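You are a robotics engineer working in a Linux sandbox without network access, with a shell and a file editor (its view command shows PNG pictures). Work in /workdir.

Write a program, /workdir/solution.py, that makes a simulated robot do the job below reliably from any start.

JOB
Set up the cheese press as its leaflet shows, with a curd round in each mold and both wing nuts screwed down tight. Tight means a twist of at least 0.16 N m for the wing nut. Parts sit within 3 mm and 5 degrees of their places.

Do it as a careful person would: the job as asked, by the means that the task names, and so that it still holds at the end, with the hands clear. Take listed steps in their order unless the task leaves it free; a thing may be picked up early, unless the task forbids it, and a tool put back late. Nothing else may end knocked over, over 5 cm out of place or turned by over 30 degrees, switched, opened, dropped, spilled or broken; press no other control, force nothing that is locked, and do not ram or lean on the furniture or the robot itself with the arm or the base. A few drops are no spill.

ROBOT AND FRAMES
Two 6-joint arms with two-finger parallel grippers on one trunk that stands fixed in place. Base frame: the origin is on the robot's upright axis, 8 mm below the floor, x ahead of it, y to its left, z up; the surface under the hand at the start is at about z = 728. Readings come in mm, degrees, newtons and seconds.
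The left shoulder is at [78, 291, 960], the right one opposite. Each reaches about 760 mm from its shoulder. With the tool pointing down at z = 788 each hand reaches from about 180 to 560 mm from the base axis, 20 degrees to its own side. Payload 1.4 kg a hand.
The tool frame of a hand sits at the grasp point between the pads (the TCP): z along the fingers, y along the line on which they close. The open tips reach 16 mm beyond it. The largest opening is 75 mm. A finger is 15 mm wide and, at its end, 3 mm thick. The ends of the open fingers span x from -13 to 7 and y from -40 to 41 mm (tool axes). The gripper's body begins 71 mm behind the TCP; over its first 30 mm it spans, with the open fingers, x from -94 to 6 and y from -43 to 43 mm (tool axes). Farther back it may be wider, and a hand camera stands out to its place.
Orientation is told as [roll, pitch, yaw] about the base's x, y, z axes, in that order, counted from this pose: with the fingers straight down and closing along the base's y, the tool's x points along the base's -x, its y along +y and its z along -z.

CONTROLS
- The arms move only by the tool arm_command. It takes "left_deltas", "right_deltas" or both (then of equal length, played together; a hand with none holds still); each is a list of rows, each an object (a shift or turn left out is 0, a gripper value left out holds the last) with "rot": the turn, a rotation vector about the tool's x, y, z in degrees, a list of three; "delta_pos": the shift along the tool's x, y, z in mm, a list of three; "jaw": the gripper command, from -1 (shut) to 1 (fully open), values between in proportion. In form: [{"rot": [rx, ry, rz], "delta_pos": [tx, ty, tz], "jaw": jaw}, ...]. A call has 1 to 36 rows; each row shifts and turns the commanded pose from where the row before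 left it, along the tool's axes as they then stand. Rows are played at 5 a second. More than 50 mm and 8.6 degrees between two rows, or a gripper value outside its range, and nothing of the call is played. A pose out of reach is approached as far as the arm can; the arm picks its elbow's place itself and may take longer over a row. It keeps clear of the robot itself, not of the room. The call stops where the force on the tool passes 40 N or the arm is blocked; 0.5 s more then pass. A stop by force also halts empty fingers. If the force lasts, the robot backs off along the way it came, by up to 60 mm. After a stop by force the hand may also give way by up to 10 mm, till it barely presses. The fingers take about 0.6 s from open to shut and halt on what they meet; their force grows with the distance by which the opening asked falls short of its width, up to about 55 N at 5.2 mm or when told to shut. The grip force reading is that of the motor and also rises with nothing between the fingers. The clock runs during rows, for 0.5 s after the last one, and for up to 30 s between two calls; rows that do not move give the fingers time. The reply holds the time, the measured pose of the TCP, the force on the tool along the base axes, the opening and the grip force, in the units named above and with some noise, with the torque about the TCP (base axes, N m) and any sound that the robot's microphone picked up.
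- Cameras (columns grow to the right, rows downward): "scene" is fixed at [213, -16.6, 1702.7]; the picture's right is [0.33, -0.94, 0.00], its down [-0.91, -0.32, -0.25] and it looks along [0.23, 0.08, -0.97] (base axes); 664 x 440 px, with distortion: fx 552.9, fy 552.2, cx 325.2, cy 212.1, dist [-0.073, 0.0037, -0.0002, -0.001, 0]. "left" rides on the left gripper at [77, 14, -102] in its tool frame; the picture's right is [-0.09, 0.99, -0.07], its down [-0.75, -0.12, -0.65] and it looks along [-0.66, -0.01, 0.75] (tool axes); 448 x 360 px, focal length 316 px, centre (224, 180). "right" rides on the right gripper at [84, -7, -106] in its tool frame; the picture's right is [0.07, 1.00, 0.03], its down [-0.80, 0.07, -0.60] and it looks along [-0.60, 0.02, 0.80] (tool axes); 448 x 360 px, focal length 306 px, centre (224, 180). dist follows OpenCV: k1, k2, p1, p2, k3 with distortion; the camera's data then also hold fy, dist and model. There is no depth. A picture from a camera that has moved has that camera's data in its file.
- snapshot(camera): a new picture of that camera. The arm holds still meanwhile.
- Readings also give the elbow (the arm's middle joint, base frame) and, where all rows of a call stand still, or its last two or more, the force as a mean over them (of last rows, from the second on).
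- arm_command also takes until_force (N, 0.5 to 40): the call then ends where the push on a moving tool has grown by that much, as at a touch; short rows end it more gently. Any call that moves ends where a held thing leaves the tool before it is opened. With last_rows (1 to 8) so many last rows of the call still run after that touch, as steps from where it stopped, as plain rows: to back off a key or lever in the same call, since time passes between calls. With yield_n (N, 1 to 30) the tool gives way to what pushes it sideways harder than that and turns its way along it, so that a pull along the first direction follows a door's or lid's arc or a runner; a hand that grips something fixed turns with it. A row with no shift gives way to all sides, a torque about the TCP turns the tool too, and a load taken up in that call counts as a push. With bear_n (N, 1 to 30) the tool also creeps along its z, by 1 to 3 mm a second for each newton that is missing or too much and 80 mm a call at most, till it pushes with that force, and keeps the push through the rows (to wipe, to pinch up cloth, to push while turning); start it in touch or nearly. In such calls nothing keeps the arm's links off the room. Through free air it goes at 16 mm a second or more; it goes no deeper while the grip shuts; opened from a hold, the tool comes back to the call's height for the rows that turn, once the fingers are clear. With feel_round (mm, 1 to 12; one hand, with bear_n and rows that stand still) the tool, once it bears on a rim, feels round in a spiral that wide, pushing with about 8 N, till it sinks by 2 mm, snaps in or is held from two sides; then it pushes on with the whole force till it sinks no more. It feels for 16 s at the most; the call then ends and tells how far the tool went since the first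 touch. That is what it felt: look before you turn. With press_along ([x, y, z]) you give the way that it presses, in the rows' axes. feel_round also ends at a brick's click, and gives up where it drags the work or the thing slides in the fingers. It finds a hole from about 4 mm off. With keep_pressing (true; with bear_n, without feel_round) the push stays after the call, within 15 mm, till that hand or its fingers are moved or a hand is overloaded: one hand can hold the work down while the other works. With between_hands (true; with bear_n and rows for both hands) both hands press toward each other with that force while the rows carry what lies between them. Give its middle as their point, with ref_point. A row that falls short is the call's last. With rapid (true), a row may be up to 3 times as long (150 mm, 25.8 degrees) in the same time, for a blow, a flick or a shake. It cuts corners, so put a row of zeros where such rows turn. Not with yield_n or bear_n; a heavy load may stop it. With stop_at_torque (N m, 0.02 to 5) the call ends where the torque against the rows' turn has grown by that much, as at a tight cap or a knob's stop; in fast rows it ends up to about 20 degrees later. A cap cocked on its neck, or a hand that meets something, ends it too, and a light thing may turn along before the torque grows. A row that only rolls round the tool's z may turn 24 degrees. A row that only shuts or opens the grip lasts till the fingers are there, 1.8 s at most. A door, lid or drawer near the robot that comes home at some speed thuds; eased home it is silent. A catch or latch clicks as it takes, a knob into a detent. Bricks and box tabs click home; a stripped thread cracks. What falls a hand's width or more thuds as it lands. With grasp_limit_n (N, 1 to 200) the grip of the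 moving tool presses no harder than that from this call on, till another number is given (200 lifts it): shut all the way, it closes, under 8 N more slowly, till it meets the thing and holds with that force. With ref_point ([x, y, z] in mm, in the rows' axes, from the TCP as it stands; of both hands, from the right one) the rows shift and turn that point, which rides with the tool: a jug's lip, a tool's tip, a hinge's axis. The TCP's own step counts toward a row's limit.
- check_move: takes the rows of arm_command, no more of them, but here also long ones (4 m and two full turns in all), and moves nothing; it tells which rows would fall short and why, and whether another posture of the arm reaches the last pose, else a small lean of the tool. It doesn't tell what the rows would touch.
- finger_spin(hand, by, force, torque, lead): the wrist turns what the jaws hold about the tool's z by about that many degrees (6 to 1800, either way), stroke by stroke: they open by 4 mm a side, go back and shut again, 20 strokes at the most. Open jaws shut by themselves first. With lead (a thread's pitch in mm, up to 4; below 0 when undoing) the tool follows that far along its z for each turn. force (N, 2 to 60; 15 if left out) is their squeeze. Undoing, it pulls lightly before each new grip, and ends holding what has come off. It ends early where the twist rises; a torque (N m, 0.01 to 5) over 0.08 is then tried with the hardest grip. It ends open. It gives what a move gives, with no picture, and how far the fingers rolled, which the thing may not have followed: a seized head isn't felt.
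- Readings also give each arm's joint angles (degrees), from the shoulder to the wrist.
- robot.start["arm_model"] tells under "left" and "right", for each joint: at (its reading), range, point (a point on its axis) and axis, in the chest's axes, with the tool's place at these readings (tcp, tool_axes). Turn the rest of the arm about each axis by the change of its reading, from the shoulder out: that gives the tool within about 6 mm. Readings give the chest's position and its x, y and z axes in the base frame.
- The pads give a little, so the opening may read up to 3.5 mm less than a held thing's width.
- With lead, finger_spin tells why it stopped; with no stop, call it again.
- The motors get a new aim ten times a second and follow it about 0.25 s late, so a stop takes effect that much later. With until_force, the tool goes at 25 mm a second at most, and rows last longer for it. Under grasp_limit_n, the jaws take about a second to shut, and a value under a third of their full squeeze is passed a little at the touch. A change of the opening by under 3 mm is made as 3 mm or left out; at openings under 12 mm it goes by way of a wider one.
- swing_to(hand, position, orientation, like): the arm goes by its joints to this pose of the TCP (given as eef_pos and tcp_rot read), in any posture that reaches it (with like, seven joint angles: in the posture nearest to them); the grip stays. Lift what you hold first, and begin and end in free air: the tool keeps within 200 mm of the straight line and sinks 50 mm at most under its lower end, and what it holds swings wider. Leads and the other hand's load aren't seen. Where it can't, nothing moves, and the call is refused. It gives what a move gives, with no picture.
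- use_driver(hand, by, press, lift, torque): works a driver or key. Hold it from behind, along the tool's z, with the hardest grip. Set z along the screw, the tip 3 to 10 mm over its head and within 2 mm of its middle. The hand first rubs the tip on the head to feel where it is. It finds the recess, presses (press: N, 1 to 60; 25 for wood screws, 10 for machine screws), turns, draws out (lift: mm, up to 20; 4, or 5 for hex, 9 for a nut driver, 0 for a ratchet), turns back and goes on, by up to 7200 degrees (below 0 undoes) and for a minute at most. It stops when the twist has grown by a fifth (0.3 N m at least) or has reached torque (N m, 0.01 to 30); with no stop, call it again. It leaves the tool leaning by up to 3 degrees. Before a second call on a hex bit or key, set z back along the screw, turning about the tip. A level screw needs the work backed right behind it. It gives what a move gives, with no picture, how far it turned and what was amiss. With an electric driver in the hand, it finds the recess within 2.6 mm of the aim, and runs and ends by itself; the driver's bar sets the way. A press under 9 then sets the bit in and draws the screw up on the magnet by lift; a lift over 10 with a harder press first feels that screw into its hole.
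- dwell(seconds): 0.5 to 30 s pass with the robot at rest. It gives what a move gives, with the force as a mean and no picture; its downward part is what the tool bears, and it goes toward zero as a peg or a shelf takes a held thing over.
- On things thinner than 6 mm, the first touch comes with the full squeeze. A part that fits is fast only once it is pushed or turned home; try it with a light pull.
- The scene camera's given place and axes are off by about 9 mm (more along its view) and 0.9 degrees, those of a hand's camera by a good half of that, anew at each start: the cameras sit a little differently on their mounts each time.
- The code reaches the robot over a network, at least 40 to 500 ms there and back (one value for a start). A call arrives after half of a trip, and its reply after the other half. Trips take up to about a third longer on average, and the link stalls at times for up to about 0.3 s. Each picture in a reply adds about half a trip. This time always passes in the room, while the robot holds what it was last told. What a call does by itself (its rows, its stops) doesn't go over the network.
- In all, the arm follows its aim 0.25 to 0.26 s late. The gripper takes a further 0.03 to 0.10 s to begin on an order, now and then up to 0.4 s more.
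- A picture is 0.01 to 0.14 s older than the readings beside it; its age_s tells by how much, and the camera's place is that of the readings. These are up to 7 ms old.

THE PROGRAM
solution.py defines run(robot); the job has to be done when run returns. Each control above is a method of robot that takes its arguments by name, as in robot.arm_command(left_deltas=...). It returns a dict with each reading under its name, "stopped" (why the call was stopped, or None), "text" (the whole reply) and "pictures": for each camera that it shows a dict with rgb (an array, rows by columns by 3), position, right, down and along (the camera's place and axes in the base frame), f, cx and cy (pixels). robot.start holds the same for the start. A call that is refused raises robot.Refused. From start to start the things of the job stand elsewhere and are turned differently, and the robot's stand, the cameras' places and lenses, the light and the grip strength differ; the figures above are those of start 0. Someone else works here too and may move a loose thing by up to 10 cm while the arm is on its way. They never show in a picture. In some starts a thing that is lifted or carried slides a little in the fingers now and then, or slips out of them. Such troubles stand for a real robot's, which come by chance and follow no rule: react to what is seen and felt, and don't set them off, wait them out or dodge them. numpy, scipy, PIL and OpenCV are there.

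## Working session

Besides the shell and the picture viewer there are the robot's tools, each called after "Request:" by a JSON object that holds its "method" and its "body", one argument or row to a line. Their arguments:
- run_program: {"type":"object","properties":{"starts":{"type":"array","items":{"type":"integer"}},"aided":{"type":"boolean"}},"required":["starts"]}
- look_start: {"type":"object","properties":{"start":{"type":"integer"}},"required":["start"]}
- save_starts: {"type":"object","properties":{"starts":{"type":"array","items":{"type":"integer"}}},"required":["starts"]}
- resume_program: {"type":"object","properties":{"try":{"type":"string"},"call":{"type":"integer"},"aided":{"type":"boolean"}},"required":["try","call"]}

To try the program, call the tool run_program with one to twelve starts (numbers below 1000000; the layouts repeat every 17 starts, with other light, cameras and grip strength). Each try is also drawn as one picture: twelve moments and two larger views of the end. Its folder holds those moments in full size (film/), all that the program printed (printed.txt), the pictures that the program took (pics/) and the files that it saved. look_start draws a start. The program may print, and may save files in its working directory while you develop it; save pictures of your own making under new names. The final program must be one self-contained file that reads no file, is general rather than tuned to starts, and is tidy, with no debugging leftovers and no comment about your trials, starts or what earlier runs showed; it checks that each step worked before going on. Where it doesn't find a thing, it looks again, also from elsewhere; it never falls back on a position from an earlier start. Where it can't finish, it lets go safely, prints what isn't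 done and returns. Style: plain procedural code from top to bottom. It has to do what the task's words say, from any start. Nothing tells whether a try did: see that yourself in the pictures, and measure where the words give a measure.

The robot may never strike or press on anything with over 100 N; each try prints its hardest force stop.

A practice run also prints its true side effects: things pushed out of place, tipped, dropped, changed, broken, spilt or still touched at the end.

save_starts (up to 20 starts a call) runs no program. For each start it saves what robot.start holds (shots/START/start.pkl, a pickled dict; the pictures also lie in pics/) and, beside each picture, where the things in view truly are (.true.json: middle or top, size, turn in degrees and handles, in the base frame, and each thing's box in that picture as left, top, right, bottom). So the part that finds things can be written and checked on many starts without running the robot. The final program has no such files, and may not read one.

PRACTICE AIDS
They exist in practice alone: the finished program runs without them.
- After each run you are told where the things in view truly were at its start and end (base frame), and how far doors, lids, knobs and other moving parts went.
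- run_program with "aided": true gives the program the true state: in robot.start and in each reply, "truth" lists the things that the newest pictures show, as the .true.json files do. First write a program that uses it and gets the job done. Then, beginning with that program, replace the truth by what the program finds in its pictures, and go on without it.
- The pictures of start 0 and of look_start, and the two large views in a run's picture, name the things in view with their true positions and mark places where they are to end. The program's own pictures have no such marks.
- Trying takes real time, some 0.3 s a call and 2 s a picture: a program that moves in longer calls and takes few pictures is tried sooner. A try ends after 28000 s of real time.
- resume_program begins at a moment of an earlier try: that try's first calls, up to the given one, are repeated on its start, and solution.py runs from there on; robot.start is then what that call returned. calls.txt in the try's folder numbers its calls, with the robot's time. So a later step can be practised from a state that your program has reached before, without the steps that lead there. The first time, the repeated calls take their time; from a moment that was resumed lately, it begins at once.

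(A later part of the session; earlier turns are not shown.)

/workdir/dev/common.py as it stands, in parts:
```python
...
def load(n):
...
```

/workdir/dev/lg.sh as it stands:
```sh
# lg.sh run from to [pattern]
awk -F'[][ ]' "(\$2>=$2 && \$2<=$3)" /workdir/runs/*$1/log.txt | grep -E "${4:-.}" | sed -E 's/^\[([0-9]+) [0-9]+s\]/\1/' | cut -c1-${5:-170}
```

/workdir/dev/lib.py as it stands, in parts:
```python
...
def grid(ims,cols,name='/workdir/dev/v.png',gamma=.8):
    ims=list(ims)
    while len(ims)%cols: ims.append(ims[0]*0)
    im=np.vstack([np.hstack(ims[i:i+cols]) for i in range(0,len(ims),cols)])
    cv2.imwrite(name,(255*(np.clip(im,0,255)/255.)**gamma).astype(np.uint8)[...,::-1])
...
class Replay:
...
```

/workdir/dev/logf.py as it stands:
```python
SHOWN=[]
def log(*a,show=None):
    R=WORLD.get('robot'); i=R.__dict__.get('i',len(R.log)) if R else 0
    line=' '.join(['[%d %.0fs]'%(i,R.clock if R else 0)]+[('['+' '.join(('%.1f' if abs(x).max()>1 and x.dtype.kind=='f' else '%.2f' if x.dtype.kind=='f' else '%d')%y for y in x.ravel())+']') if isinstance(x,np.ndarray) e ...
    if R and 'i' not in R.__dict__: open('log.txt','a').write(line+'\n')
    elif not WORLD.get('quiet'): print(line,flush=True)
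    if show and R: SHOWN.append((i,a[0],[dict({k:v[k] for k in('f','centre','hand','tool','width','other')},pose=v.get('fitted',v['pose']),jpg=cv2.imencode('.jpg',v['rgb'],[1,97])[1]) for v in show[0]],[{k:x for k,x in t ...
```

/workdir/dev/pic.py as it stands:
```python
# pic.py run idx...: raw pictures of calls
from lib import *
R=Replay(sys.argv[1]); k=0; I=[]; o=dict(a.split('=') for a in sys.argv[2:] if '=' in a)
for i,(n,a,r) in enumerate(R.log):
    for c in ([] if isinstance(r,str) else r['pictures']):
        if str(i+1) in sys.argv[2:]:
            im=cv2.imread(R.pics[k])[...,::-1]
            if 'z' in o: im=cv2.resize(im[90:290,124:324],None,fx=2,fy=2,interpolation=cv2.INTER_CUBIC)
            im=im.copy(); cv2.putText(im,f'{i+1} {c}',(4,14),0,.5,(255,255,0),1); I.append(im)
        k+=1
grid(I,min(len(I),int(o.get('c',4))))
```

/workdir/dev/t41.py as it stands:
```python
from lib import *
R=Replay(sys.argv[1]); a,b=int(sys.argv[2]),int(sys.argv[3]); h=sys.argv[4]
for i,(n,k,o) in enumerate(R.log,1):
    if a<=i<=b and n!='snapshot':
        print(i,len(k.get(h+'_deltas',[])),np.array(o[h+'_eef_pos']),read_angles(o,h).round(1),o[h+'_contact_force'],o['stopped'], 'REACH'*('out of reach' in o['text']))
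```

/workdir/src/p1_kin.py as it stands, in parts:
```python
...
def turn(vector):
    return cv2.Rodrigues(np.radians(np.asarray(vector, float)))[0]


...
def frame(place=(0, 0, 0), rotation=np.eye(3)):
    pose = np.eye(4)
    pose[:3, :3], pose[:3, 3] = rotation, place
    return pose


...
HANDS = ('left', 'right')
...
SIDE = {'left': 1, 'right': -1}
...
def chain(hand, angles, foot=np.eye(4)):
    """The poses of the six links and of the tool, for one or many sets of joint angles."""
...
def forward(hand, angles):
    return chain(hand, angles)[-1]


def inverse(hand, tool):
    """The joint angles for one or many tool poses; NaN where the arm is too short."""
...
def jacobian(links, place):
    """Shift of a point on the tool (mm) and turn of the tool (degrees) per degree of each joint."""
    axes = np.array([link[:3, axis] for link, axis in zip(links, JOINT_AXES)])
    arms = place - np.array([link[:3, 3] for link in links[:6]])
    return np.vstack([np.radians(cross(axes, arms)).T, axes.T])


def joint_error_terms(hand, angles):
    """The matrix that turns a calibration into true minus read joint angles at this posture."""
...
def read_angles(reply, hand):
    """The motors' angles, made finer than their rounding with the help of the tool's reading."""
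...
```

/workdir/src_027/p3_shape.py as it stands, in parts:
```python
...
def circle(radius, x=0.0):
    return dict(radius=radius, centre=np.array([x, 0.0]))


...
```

```bash
cd /workdir/dev && bash lg.sh 029_start120 553 620 'thread' 60 | cut -d' ' -f3- | tr '\n' ' '; echo; bash lg.sh 029_start120 653 760 'take|still|found|closed|grip|at |moved' 150; bash lg.sh 029_start122 54 168 'take|still|found|closed|at |moved' 150 | sed -n '6,28p'
```

```text
[-2.6 -3.1 5.8] [0.6 2.2 9.9] [1.6 3.7 7.3] [3.1 2.6 10.7] [3.0 2.5 11.7] [3.2 3.0 11.7] [1.0 5.5 10.3] [1.7 2.7 11.3] [2.3 4.0 10.4] [1.3 1.5 -9.1] 
653 take nut [425.9 -169.2 725.4] tilt 1 right 4 -8.9 [0.48 0.05 -0.87] 
656 still nut [-0.1 1.0 0.4] [0.55 0.50 0.50 0.54 0.52 0.41 0.59] 84 1.003
658 still nut [-0.34 -0.23 0.26] [0.49 0.50 0.52 0.53 0.41 0.59 0.58] 84 1.005
659 at [-0.7 0.2 -1.2]
660 closed nut 40.20 40.65
663 grip nut [0.45 0.10 -0.15] [-0.1 1.2 -0.3] [0.70] [77]
665 grip nut [0.21 0.13 0.39] [-0.11 -0.52 0.50] [0.64] [76]
676 moved nut [1.4 1.0 0.1] [0.07 -0.00 -0.79] [0.08 0.08] [87 70]
684 found (array([407.67, 239.98, 722.86]), '90 0.51') (array([329.97, 254.94, 711.18]), '87 0.20')
684 take nut [407.7 240.0 722.9] tilt 90 left 52 -27.0 [-0.28 0.11 -0.95] 
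687 still nut [0.06 -0.27 -0.26] [0.52 0.52 0.50 0.54 0.52] 82 0.998
689 still nut [0.41 -0.32 -0.21] [0.52 0.52 0.50 0.53 0.52 0.50] 78 0.995
691 at [0.13 0.64 -0.09]
692 closed nut 14.40 12.70
695 grip nut [-3.6 0.6 1.3] [2.3 -0.8 5.3] [0.38] [63]
697 grip nut [-0.60 0.42 0.09] [-0.90 0.19 0.84] [0.36] [64]
699 still nut [1.5 6.1 2.1] [0.34 0.39] 39 0.986
701 still nut [-0.1 1.7 0.8] [0.47 0.53 0.61] 38 1.021
702 at [1.0 0.2 -0.5]
703 closed nut 39.80 40.65
708 grip nut [0.4 0.9 -2.3] [-1.2 -2.0 -0.4] [0.60 0.34] [78 61]
712 grip nut [0.45 0.26 -0.35] [-0.51 0.56 0.04] [0.58] [78]
721 moved nut [0.8 -1.3 0.2] [0.0 -0.0 1.2] [0.63 0.00] [93 0]
721 take nut [384.8 142.7 725.8] tilt 0 left 37 -10.1 [-0.12 -0.48 -0.87] 
725 still nut [0.83 -0.62 0.90] [0.63 0.00 0.59] 85 1.007
727 still nut [0.33 -0.50 0.70] [0.63 0.00 0.60 0.65] 86 1.012
728 at [-0.1 1.6 -0.7]
729 closed nut 15.60 15.75
732 grip nut [0.50 0.11 0.27] [0.37 0.17 0.16] [0.68] [77]
734 grip nut [-0.46 -0.15 0.09] [0.1 -2.2 0.1] [0.64] [75]
743 moved nut [1.5 -0.6 0.1] [-0.08 -0.02 0.11] [0.55 0.00] [87 0]
743 take nut [385.5 215.4 725.7] tilt 0 left 10 -4.2 [0.00 -0.00 -1.00] 
745 still nut [1.4 0.2 0.4] [0.56 0.00 0.51] 89 1.004
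747 still nut [0.06 0.68 0.33] [0.56 0.00 0.52 0.56] 88 1.007
748 at [-0.13 0.76 -0.02]
749 closed nut 40.20 40.65
752 grip nut [-1.7 -0.1 -0.1] [-0.37 -0.59 0.09] [0.52] [73]
75 moved pan [1.2 -0.4 0.6] [0.08 0.19 0.13] [0.61 0.00] [263 0]
75 take spring [182.6 -24.5 724.1] tilt 93 left 978 -27.8 [-0.72 -0.01 -0.70] AWKWARD
77 still spring [-1.9 0.8 0.9] [0.50 0.56 0.46 0.55 0.61 0.51 0.49] 53 0.995
79 still spring [-0.42 -0.37 0.35] [0.60 0.43 0.55 0.61 0.47 0.51 0.42] 37 0.992
82 at [-1.5 5.9 -7.3]
92 found (array([182.62, -27.03, 723.35]), '93 0.54') (array([ 262.33, -115.04,  735.54]), '90 0.19')
92 take spring [182.6 -27.0 723.3] tilt 93 left 978 -38.9 [-0.73 0.01 -0.68] AWKWARD
94 still spring [-4.8 1.2 1.0] [0.65 0.52 0.62 0.67 0.60] 54 0.974
96 still spring [-1.3 -1.0 0.6] [0.65 0.52 0.62 0.67 0.61 0.38] 41 0.972
98 at [-0.9 -3.7 -12.4]
108 found (array([182.52, -26.79, 723.29]), '93 0.54') (array([ 265.77, -117.12,  735.98]), '88 0.28')
108 take spring [182.5 -26.8 723.3] tilt 93 left 978 -44.3 [-0.73 0.00 -0.69] AWKWARD
110 still spring [-2.9 1.0 0.4] [0.58 0.55 0.53 0.65 0.59] 51 0.993
114 at [-1.8 -1.8 -11.5]
124 found (array([182.41, -26.65, 722.92]), '93 0.55') (array([ 268.02, -122.51,  735.8 ]), '91 0.24')
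124 take spring [182.4 -26.7 722.9] tilt 93 right 685 -48.1 [-0.33 -0.04 -0.94] AWKWARD
130 at [1.4 0.4 -0.5]
131 closed spring 15.40 16.70
145 moved spring [3.0 -5.5 -1.7] [-0.03 -0.38 0.02] [0.60 0.00] [53 0]
145 take base [506.2 45.6 812.4] tilt 0 left 364 -4.2 [0.16 0.07 -0.99] 
148 still base [0.06 0.52 -0.54] [0.72 0.63 0.79 0.59 0.65 0.62 0.72] 118 1.000
150 still base [-0.66 -0.80 0.03] [0.63 0.79 0.59 0.65 0.62 0.72 0.70] 108 1.000
151 at [-0.38 -0.32 0.55]
```

```bash
cd /workdir/dev && bash lg.sh 029_start120 553 620 'lower' 200 | sed -E 's/\] \[.*lead/] L/; s/\] \[[^]]*\]$/]/' | cut -d' ' -f3- | tr '\n' ' '; echo; bash lg.sh 029_start120 653 760 'spots|direct' 150;  python t41.py 029_start120 664 676 right | cut -c1-130; python pic.py 029_start120 665 675
```

```text
[-2.4 -3.6 -4.4] L [1.7 2.2 2.1] [-1.8 -0.1 8.3] L [2.8 2.3 2.1] [-1.0 -1.4 7.7] L [3.5 3.2 2.0] [-0.1 0.5 7.5] L [3.5 2.9 2.0] [0.4 -1.7 8.3] L [3.3 4.0 2.0] [1.0 0.7 8.4] L [2.8 3.7 2.0] [0.7 -1.7 8.4] L [2.4 4.8 2.0] [-0.9 1.7 8.8] L [2.9 3.8 2.0] [-1.8 -1.0 8.7] L [4.1 4.5 2.0] [2.2 0.2 -0.1] L [2.7 4.4 2.0] [1.1 1.7 2.6] L [2.1 3.4 2.0] [0.9 1.6 0.6] L [1.6 2.4 2.1] 
653 direct -inf
663 spots nut right -2 [384.0 216.0] tipped 0
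684 direct -inf
709 spots nut right -22 [383.9 144.0] tipped 8
721 direct -inf
732 spots nut left -2 [384.0 216.0] tipped 0
743 direct -4.2
664 30 [379.1 223.6 797.7] [ 58.4  71.5 -53.3 -50.5   1.7   3.8] [-4.8, -8.0, -0.5] None 
666 3 [391.2 220.6 789. ] [ 57.5  74.8 -58.1 -48.8   1.4   4.3] [-4.3, -9.0, -0.4] None 
667 5 [386.4 220.2 760.3] [ 57.9  77.9 -58.2 -50.5   1.2   4. ] [-2.8, -4.0, 0.2] None 
668 3 [388.4 223.2 760.3] [ 57.8  77.  -56.  -53.1   1.2   3.8] [5.3, 9.1, -1.6] None 
669 3 [386.8 220.5 762.2] [ 57.8  76.  -54.4 -53.1   1.3   3.8] [6.5, 7.9, -2.0] None 
670 5 [391.  227.8 767.2] [ 57.8  76.3 -55.5 -54.3   1.3   3.8] [-4.8, -7.6, 1.5] None 
671 1 [394.3 229.7 773.3] [ 57.7  76.3 -56.6 -53.9   1.3   3.8] [-4.5, -5.2, -0.2] None 
672 3 [394.  229.8 773.5] [ 57.7  76.2 -56.5 -54.    1.2   3.8] [0.4, -0.3, 0.5] None 
673 4 [396.  229.5 803.7] [ 57.5  76.5 -64.  -46.6   1.3   3.9] [-0.5, -0.8, -1.8] None 
674 3 [396.  229.5 804.3] [ 57.5  76.2 -63.6 -46.7   1.3   3.9] [3.7, 6.4, -0.9] None 
```

View /workdir/dev/v.png

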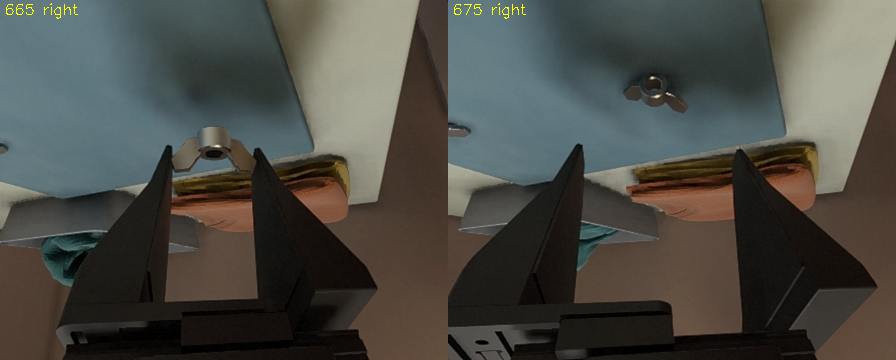

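```bash
cd /workdir/dev && cat > t47.py <<'E'
from lib import *
def grav(h,q): return np.diag(joint_error_terms(h,q)[:,12:18])
D=[]
for d in sorted(glob.glob('/workdir/runs/02[45679]_*')):
    R=Replay(os.path.basename(d))
    if R.start['clock']>0: continue
    for h in HANDS:
        q0=read_angles(R.start,h); T=forward(h,q0)
        for i,(n,k,o) in enumerate(R.log,1):
            if n=='swing_to' and k['hand']==h and not isinstance(o,str): q0=read_angles(o,h)
            if n!='arm_command' or h+'_deltas' not in k or isinstance(o,str): continue
            Ts=[T]
            for r in k[h+'_deltas']: Ts.append(Ts[-1]@frame(r['delta_pos'],turn(np.array(r['rot']))))
            T=Ts[-1]; q=read_angles(o,h)
            if o['stopped'] or 'out of reach' in o['text']: T=forward(h,q)
            else: D.append(dict(run=os.path.basename(d),h=h,i=i,C=inverse(h,np.array(Ts)),q0=q0,q=q,tau=grav(h,q),w=o[h+'_grip_width'],ff=o[h+'_finger_force'],t=o['clock'],f=np.array(o[h+'_contact_force'])))
            q0=q
pickle.dump(D,open('cache/fric.pkl','wb')); print(len(D))
E
python t47.py; cat > t48.py <<'E'
from lib import *
D=pickle.load(open('cache/fric.pkl','rb'))
import matplotlib; matplotlib.use('Agg'); import matplotlib.pyplot as plt
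f,A=plt.subplots(2,3,figsize=(14,8))
for j,a in enumerate(A.ravel()):
    X=[]
    for e in D:
        C=e['C'][:,j]; dq=e['q'][j]-e['q0'][j]; dc=np.diff(C); 
        if e['ff']>2 or abs(dq)<.8 or abs(dc[-2:]).max()>1e-3 or (dc*np.sign(dq)<-.01).any(): continue
        X.append((e['tau'][j] if j not in(0,5) else e['tau'][1],C[-1]-e['q'][j],np.sign(dq)))
    X=np.array(X); a.scatter(X[:,0],X[:,1],c=X[:,2],s=4,cmap='coolwarm'); a.grid(); a.set_ylim(-3,3) if j else a.set_ylim(-1,1)
plt.tight_layout(); plt.savefig('v.png',dpi=80)
E
python t48.py
```

```text
9254Traceback (most recent call last):
  File "/workdir/dev/t48.py", line 3, in <module>
    import matplotlib; matplotlib.use('Agg'); import matplotlib.pyplot as plt
    ^^^^^^^^^^^^^^^^^
ModuleNotFoundError: No module named 'matplotlib'
```

View /workdir/dev/v.png

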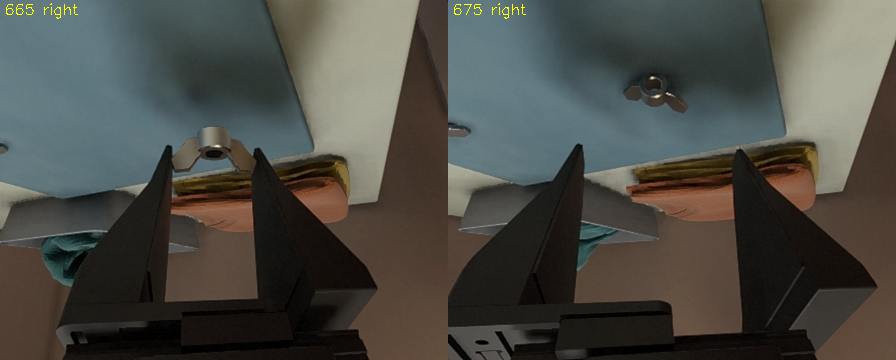

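```bash
cd /workdir/dev && cat >> lib.py <<'E'
def scatter(X,ylim,title='',W=420,H=300):
    im=np.full((H,W,3),255,np.uint8); lo,hi=X[:,0].min(),X[:,0].max()
    for y in np.arange(-int(ylim),ylim,.5): cv2.line(im,(0,int(H/2-y/ylim*H/2)),(W,int(H/2-y/ylim*H/2)),(200,200,200) if y else (0,0,0))
    for x,y,c in X: cv2.circle(im,(int((x-lo)/(hi-lo+1e-9)*(W-10)+5),int(H/2-y/ylim*H/2)),1,(220,0,0) if c>0 else (0,0,220),-1)
    cv2.putText(im,f'{title} x {lo:.1f}..{hi:.1f}',(4,14),0,.5,(0,0,0),1); return im
E
cat > t48.py <<'E'
from lib import *
D=pickle.load(open('cache/fric.pkl','rb')); I=[]
for j in range(6):
    X=[]
    for e in D:
        C=e['C'][:,j]; dq=e['q'][j]-e['q0'][j]; dc=np.diff(C); 
        if e['ff']>2 or abs(dq)<.8 or not abs(dc[-2:]).max()<1e-3 or (dc*np.sign(dq)<-.01).any(): continue
        X.append((e['tau'][j] if j not in(0,5) else e['tau'][1],C[-1]-e['q'][j],np.sign(dq)))
    I.append(scatter(np.array(X),2.5,f'j{j+1}'))
grid(I,3,gamma=1)
E
python t48.py
```

```text
(no output)
```

View /workdir/dev/v.png

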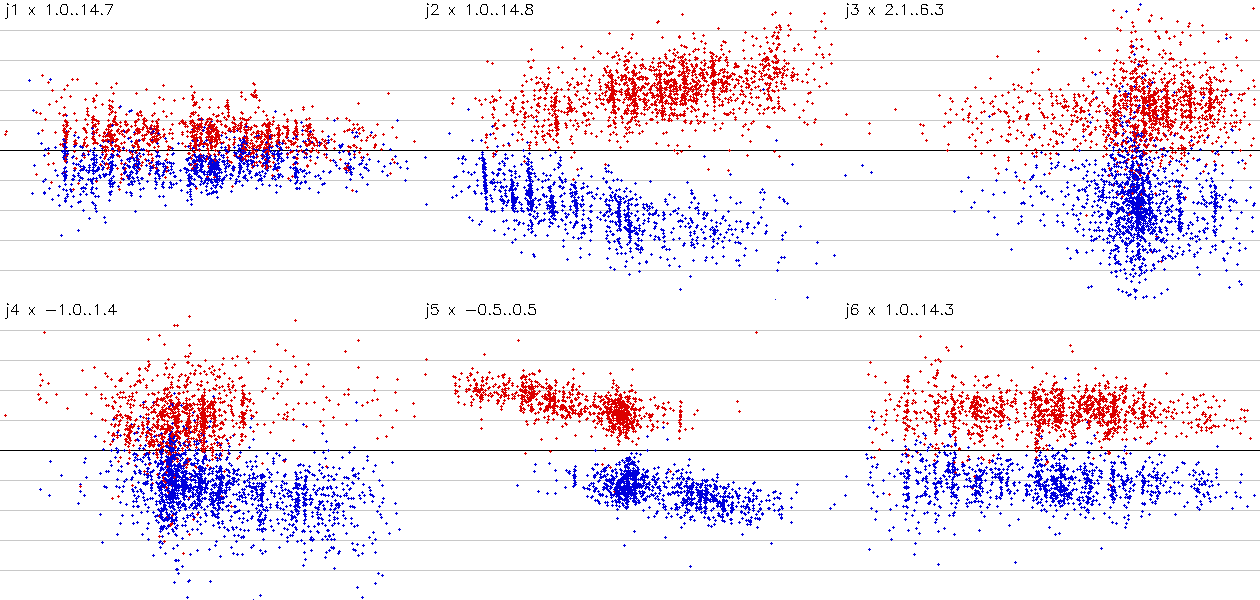

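```bash
cd /workdir/dev && sed -i "s/q0=read_angles(R.start,h); T=forward(h,q0)/q0=read_angles(R.start,h); T=forward(h,q0); seg=0/; s/in o\['text'\]: T=forward(h,q)/in o['text']: T=forward(h,q); seg+=1/; s/h=h,i=i,/h=h,i=i,seg=seg,/" t47.py && python t47.py && cat > t49.py <<'E'
from lib import *
D=pickle.load(open('cache/fric.pkl','rb')); I=[]; RES=[[] for j in range(6)]; P=[]
def feats(h,q,s,tau):
    J=jacobian(chain(h,q),np.array([300,155*SIDE[h],1000.]))
    return np.hstack([np.diag(s),np.diag(s*abs(tau)),np.diag(tau),inv(J)])
mean=np.r_[.25,.5,.4,.5,.55,.6, 0,.07,.07,.5,.8,0, np.zeros(12)]; sd=np.r_[[.3]*6, .001,.05,.05,.5,.5,.001, .001,.05,.05,.5,.5,.001, 5,5,5,.7,.7,.7]
for key in sorted({(e['run'],e['h']) for e in D}):
    A=[];b=[];M=[]
    for e in D:
        if (e['run'],e['h'])!=key or e['seg'] or e['ff']>2 or not np.isfinite(e['C']).all(): continue
        dq=e['q']-e['q0']; dc=np.diff(e['C'],axis=0); s=np.sign(dq)
        if abs(dc[-2:]).max()>1e-3: continue
        F=feats(e['h'],e['q'],s,e['tau'])
        for j in np.flatnonzero((abs(dq)>.3)&~(dc*s<-.01).any(0)): A.append(F[j]); b.append(e['C'][-1,j]-e['q'][j]); M.append((j,s[j],e['tau'][j],abs(dq[j]),abs(dc[np.flatnonzero(abs(dc).max(1)>1e-3)[-1],j]) if abs(dc).max()>1e-3 else 0,e['q'][j]))
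    if len(b)<200: continue
    A=np.array(A);b=np.array(b);w=np.ones(len(b))
    for _ in range(5):
        x=mean+np.linalg.solve((A.T*w)@A/.15**2+np.diag(sd**-2.),(A.T*w)@(b-A@mean)/.15**2); r=b-A@x; w=1/(1+(r/.3)**2)
    P.append(x)
    for m,rr in zip(M,r): RES[m[0]].append((*m[1:],rr))
P=np.array(P); print(len(P)); print(P.mean(0).reshape(4,6).round(3).tolist()); print(P.std(0).reshape(4,6).round(3).tolist())
RES=[np.array(r) for r in RES]; print([round(1.48*np.median(abs(r[:,-1])),3) for r in RES])
grid([scatter(np.c_[np.log10(r[:,3]+.02),r[:,-1]*r[:,0],r[:,0]],1.2,f'j{j+1} vs log last step') for j,r in enumerate(RES)],3,gamma=1)
E
python t49.py
```

```text
9254
28
[[0.258, 0.293, 0.333, 0.49, 0.561, 0.591], [0.0, 0.089, 0.087, 0.359, 0.798, -0.0], [0.0, -0.014, -0.026, -0.073, -0.486, -0.0], [0.118, -0.216, -0.142, 0.006, 0.019, 0.033]]
[[0.056, 0.118, 0.143, 0.08, 0.069, 0.061], [0.0, 0.014, 0.026, 0.193, 0.159, 0.0], [0.0, 0.012, 0.027, 0.276, 0.161, 0.0], [0.837, 0.719, 1.154, 0.069, 0.124, 0.156]]
[np.float64(0.205), np.float64(0.26), np.float64(0.408), np.float64(0.322), np.float64(0.153), np.float64(0.213)]
```

View /workdir/dev/v.png

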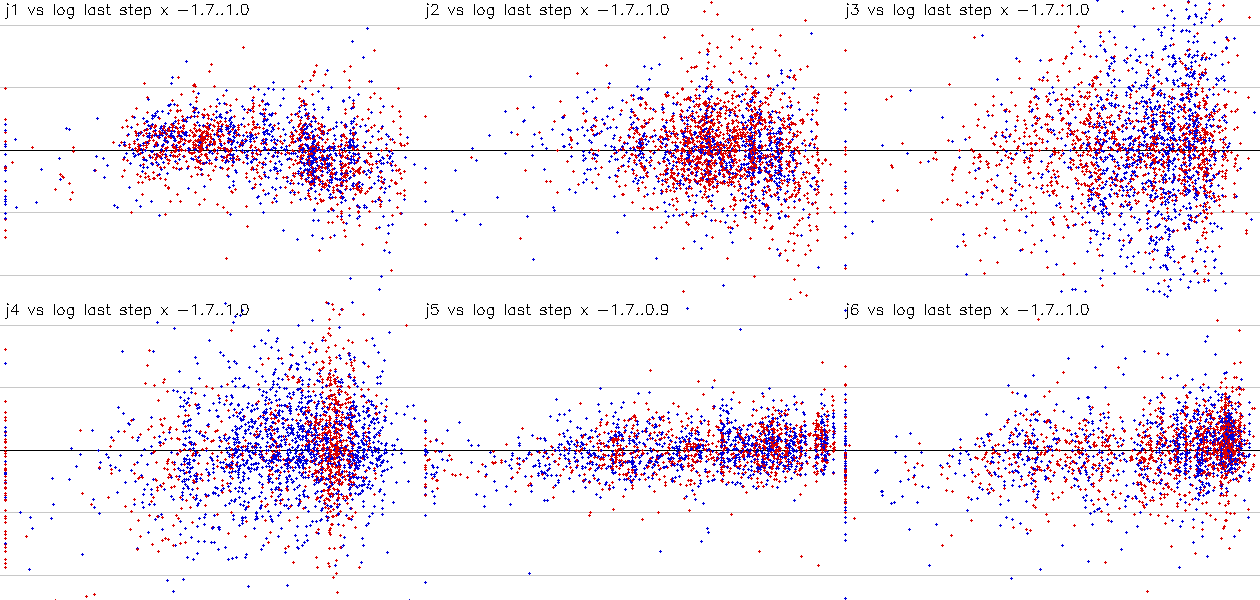

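```bash
cd /workdir; wc -l src/*.py; cat src/p4_move.py
```

```text
   182 src/p1_kin.py
   211 src/p2_cam.py
   262 src/p3_shape.py
   152 src/p4_move.py
   228 src/p5_find.py
   257 src/p6_plan.py
   486 src/p7_act.py
   323 src/p8_set.py
   139 src/p9_run.py
  2240 total
# ---------------------------------------------------------------- moving an arm

FRICTION = np.array([0.25, 1.0, 0.55, 0.6, 0.55, 0.55])
STIFFNESS = np.array([80, 80, 80, 10, 10, 10])
OPENING = 75.0


def note(reply):
    for hand, arm in ARMS.items():
        arm.update(angles=read_angles(reply, hand), width=reply[hand + '_grip_width'],
                   force=np.array(reply[hand + '_contact_force']),
                   torque=np.array(reply[hand + '_wrist_torque']))
        arm['posture'] = true_angles(hand, arm['angles'], arm['way'])
        arm['tool'] = tool_at(hand, arm['posture'])
        if arm['held']:
            thing, closing = arm['held'], arm['hold'][1, :3]
            thing['pose'] = arm['tool'] @ arm['hold']
            if thing['kind'] == 'curd':
                give = np.clip(1 - arm['width'] / (45 * WORLD['scale']), 0, 0.25)
                thing['squash'] = frame(rotation=np.eye(3) - give * np.outer(closing, closing))


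def tool_at(hand, posture):
    return chain(hand, posture, foot_error(hand))[-1]


def posture_for(hand, tool):
    return inverse(hand, inv(foot_error(hand)) @ tool)


def rows_through(hand, commands):
    poses = forward(hand, np.vstack([ARMS[hand]['command'], commands]))
    return [dict(delta_pos=step[:3, 3].round(4).tolist(), rot=turn_of(step[:3, :3]).round(4).tolist())
            for step in inv(poses[:-1]) @ poses[1:]]


def send(hand, commands, **options):
    """Plays motor commands, one a row. Gives the reason of a stop, or None."""
    arm = ARMS[hand]
    for first in range(0, len(commands), 36):
        rows = rows_through(hand, commands[first:first + 36])
        rows[0]['jaw'] = 2 * arm['opening'] / OPENING - 1
        reply = WORLD['robot'].arm_command(**{hand + '_deltas': rows}, **options)
        arm['command'] = commands[first + len(rows) - 1]
        note(reply)
        if reply['stopped']:
            arm['command'] = arm['angles']
            return reply['stopped']
        if 'out of reach' in reply['text']:
            restart_command(hand, reply)
            return 'out of reach'
    return None


def restart_command(hand, reply):
    """Makes the measured pose the commanded one, after a call that left the command unknown."""
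    ARMS[hand]['command'] = read_angles(reply, hand)
    try:
        note(WORLD['robot'].swing_to(hand=hand, position=reply[hand + '_eef_pos'],
                                     orientation=reply[hand + '_tcp_rot']))
    except WORLD['robot'].Refused:
        note(reply)


def subdivide(hand, postures, step):
    """The postures of a way, without its first, with no more than step mm between two."""
    fine = []
    for a, b in zip(postures, postures[1:]):
        tools = forward(hand, np.linspace(a, b, 9))
        moves = inv(tools[:-1]) @ tools[1:]
        turns = np.degrees(norm(moves[:, :3, :3] - np.eye(3), axis=(1, 2)) / np.sqrt(2))
        most = 8 * max(norm(moves[:, :3, 3], axis=1).max(), 5.8 * turns.max())
        fine += list(np.linspace(a, b, int(max(most, 4 * abs(b - a).max()) / step) + 2)[1:])
    return np.array(fine)


def droop(hand, posture):
    """By how much the joints give under the weight of what the hand bears."""
    arm = ARMS[hand]
    if not arm['load']:
        return 0
    links = chain(hand, posture)
    lever = np.degrees(jacobian(links, (links[-1] @ arm['hold'])[:3, 3])[2]) / 1000
    return np.degrees(arm['load'] * lever / STIFFNESS)


def follow(hand, postures, step=44, rest=2, free=True, **options):
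    """Goes through true postures, leading each joint by what its friction holds it back.

    What a move in free air falls short by corrects the friction and sag expected from then on.
    """
    arm = ARMS[hand]
    commands, before = [arm['command']], arm['posture']
    for posture in subdivide(hand, [arm['posture'], *postures], step):
        arm['way'] = np.clip(arm['way'] + (posture - before) / 0.15, -1, 1)
        before, aim = posture, motor_angles(hand, posture) + GEAR_LAG * arm['way']
        lead = arm['friction'] * arm['way'] + arm['sag'] + droop(hand, posture)
        commands.append(np.clip(aim + lead, LOWEST, HIGHEST))
    moved = abs(aim - arm['angles']) > 0.8
    commands = subdivide(hand, commands, 48)
    stopped = send(hand, np.vstack([commands] + [commands[-1]] * rest), **options)
    if free and rest and not stopped:
        short = np.clip(aim - arm['angles'], -3, 3) * moved
        arm['sag'] = arm['sag'] + short - 0.8 * np.clip(short, -0.3, 0.3)
        arm['friction'] = np.maximum(arm['friction'] + 0.15 * np.clip(short, -0.4, 0.4) * arm['way'], 0)
    return stopped


def set_jaws(hand, opening, force=200):
    ARMS[hand]['opening'] = min(opening, OPENING)
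    send(hand, np.tile(ARMS[hand]['command'], (3, 1)), grasp_limit_n=force)


def look(hand):
    arm = ARMS[hand]
    picture = WORLD['robot'].snapshot(camera=hand)['pictures'][hand]
    return make_view(hand, picture, arm['angles'], arm['way'], arm['width'])


def begin(robot):
    WORLD.update(robot=robot, level=np.eye(4), scale=1.0, doubt=0.03, things=[], base=None,
                 chance=np.random.default_rng(0))
    for hand in HANDS:
        angles = read_angles(robot.start, hand)
        ARMS[hand] = dict(calibration=CALIBRATION, command=angles, way=np.zeros(6), friction=FRICTION,
                          sag=np.zeros(6), cast=np.zeros(3), opening=OPENING, held=None, load=0, ahead=[], tried=[],
                          mount=inv(forward(hand, angles)) @ camera_pose(robot.start['pictures'][hand]))
    note(robot.start)


MIRROR = {'left': np.ones(6), 'right': np.array([-1, 1, 1, 1, -1, -1])}
HOME = np.array([0, -15, 22, -12, 0, 0])
PARKED = {hand: MIRROR[hand] * [24, -22, 24, -10, 0, 0] for hand in HANDS}
SURVEY = np.array([[-4, 1, 13, -13, 0, 4], [-6, 20, -8, -12, 0, -54], [-6, -4, 24, -46, -2, -93],
                   [-15, 12, 3, -29, -20, -89], [-36, 21, -3, -46, -2, -108], [-34, 41, -40, -8, -21, -27],
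                   [-32, 18, -6, -13, 0, 77], [-31, 3, 12, -33, 18, 95], [-52, 33, -28, -7, 14, 50],
                   [-39, 18, -2, -6, -2, 9], [-42, -5, 23, -22, 26, 13], [-4, -10, 26, -25, -29, 10]])


def survey():
    """Overlapping pictures of the whole work place from both hands, high above all things."""
    views = []
    for hand in HANDS:
        follow(hand, [HOME * MIRROR[hand]])
    for hand in HANDS:
        for posture in SURVEY * MIRROR[hand]:
            follow(hand, [posture], rest=3)
            views.append(look(hand))
        follow(hand, [HOME * MIRROR[hand]])
    return views
```

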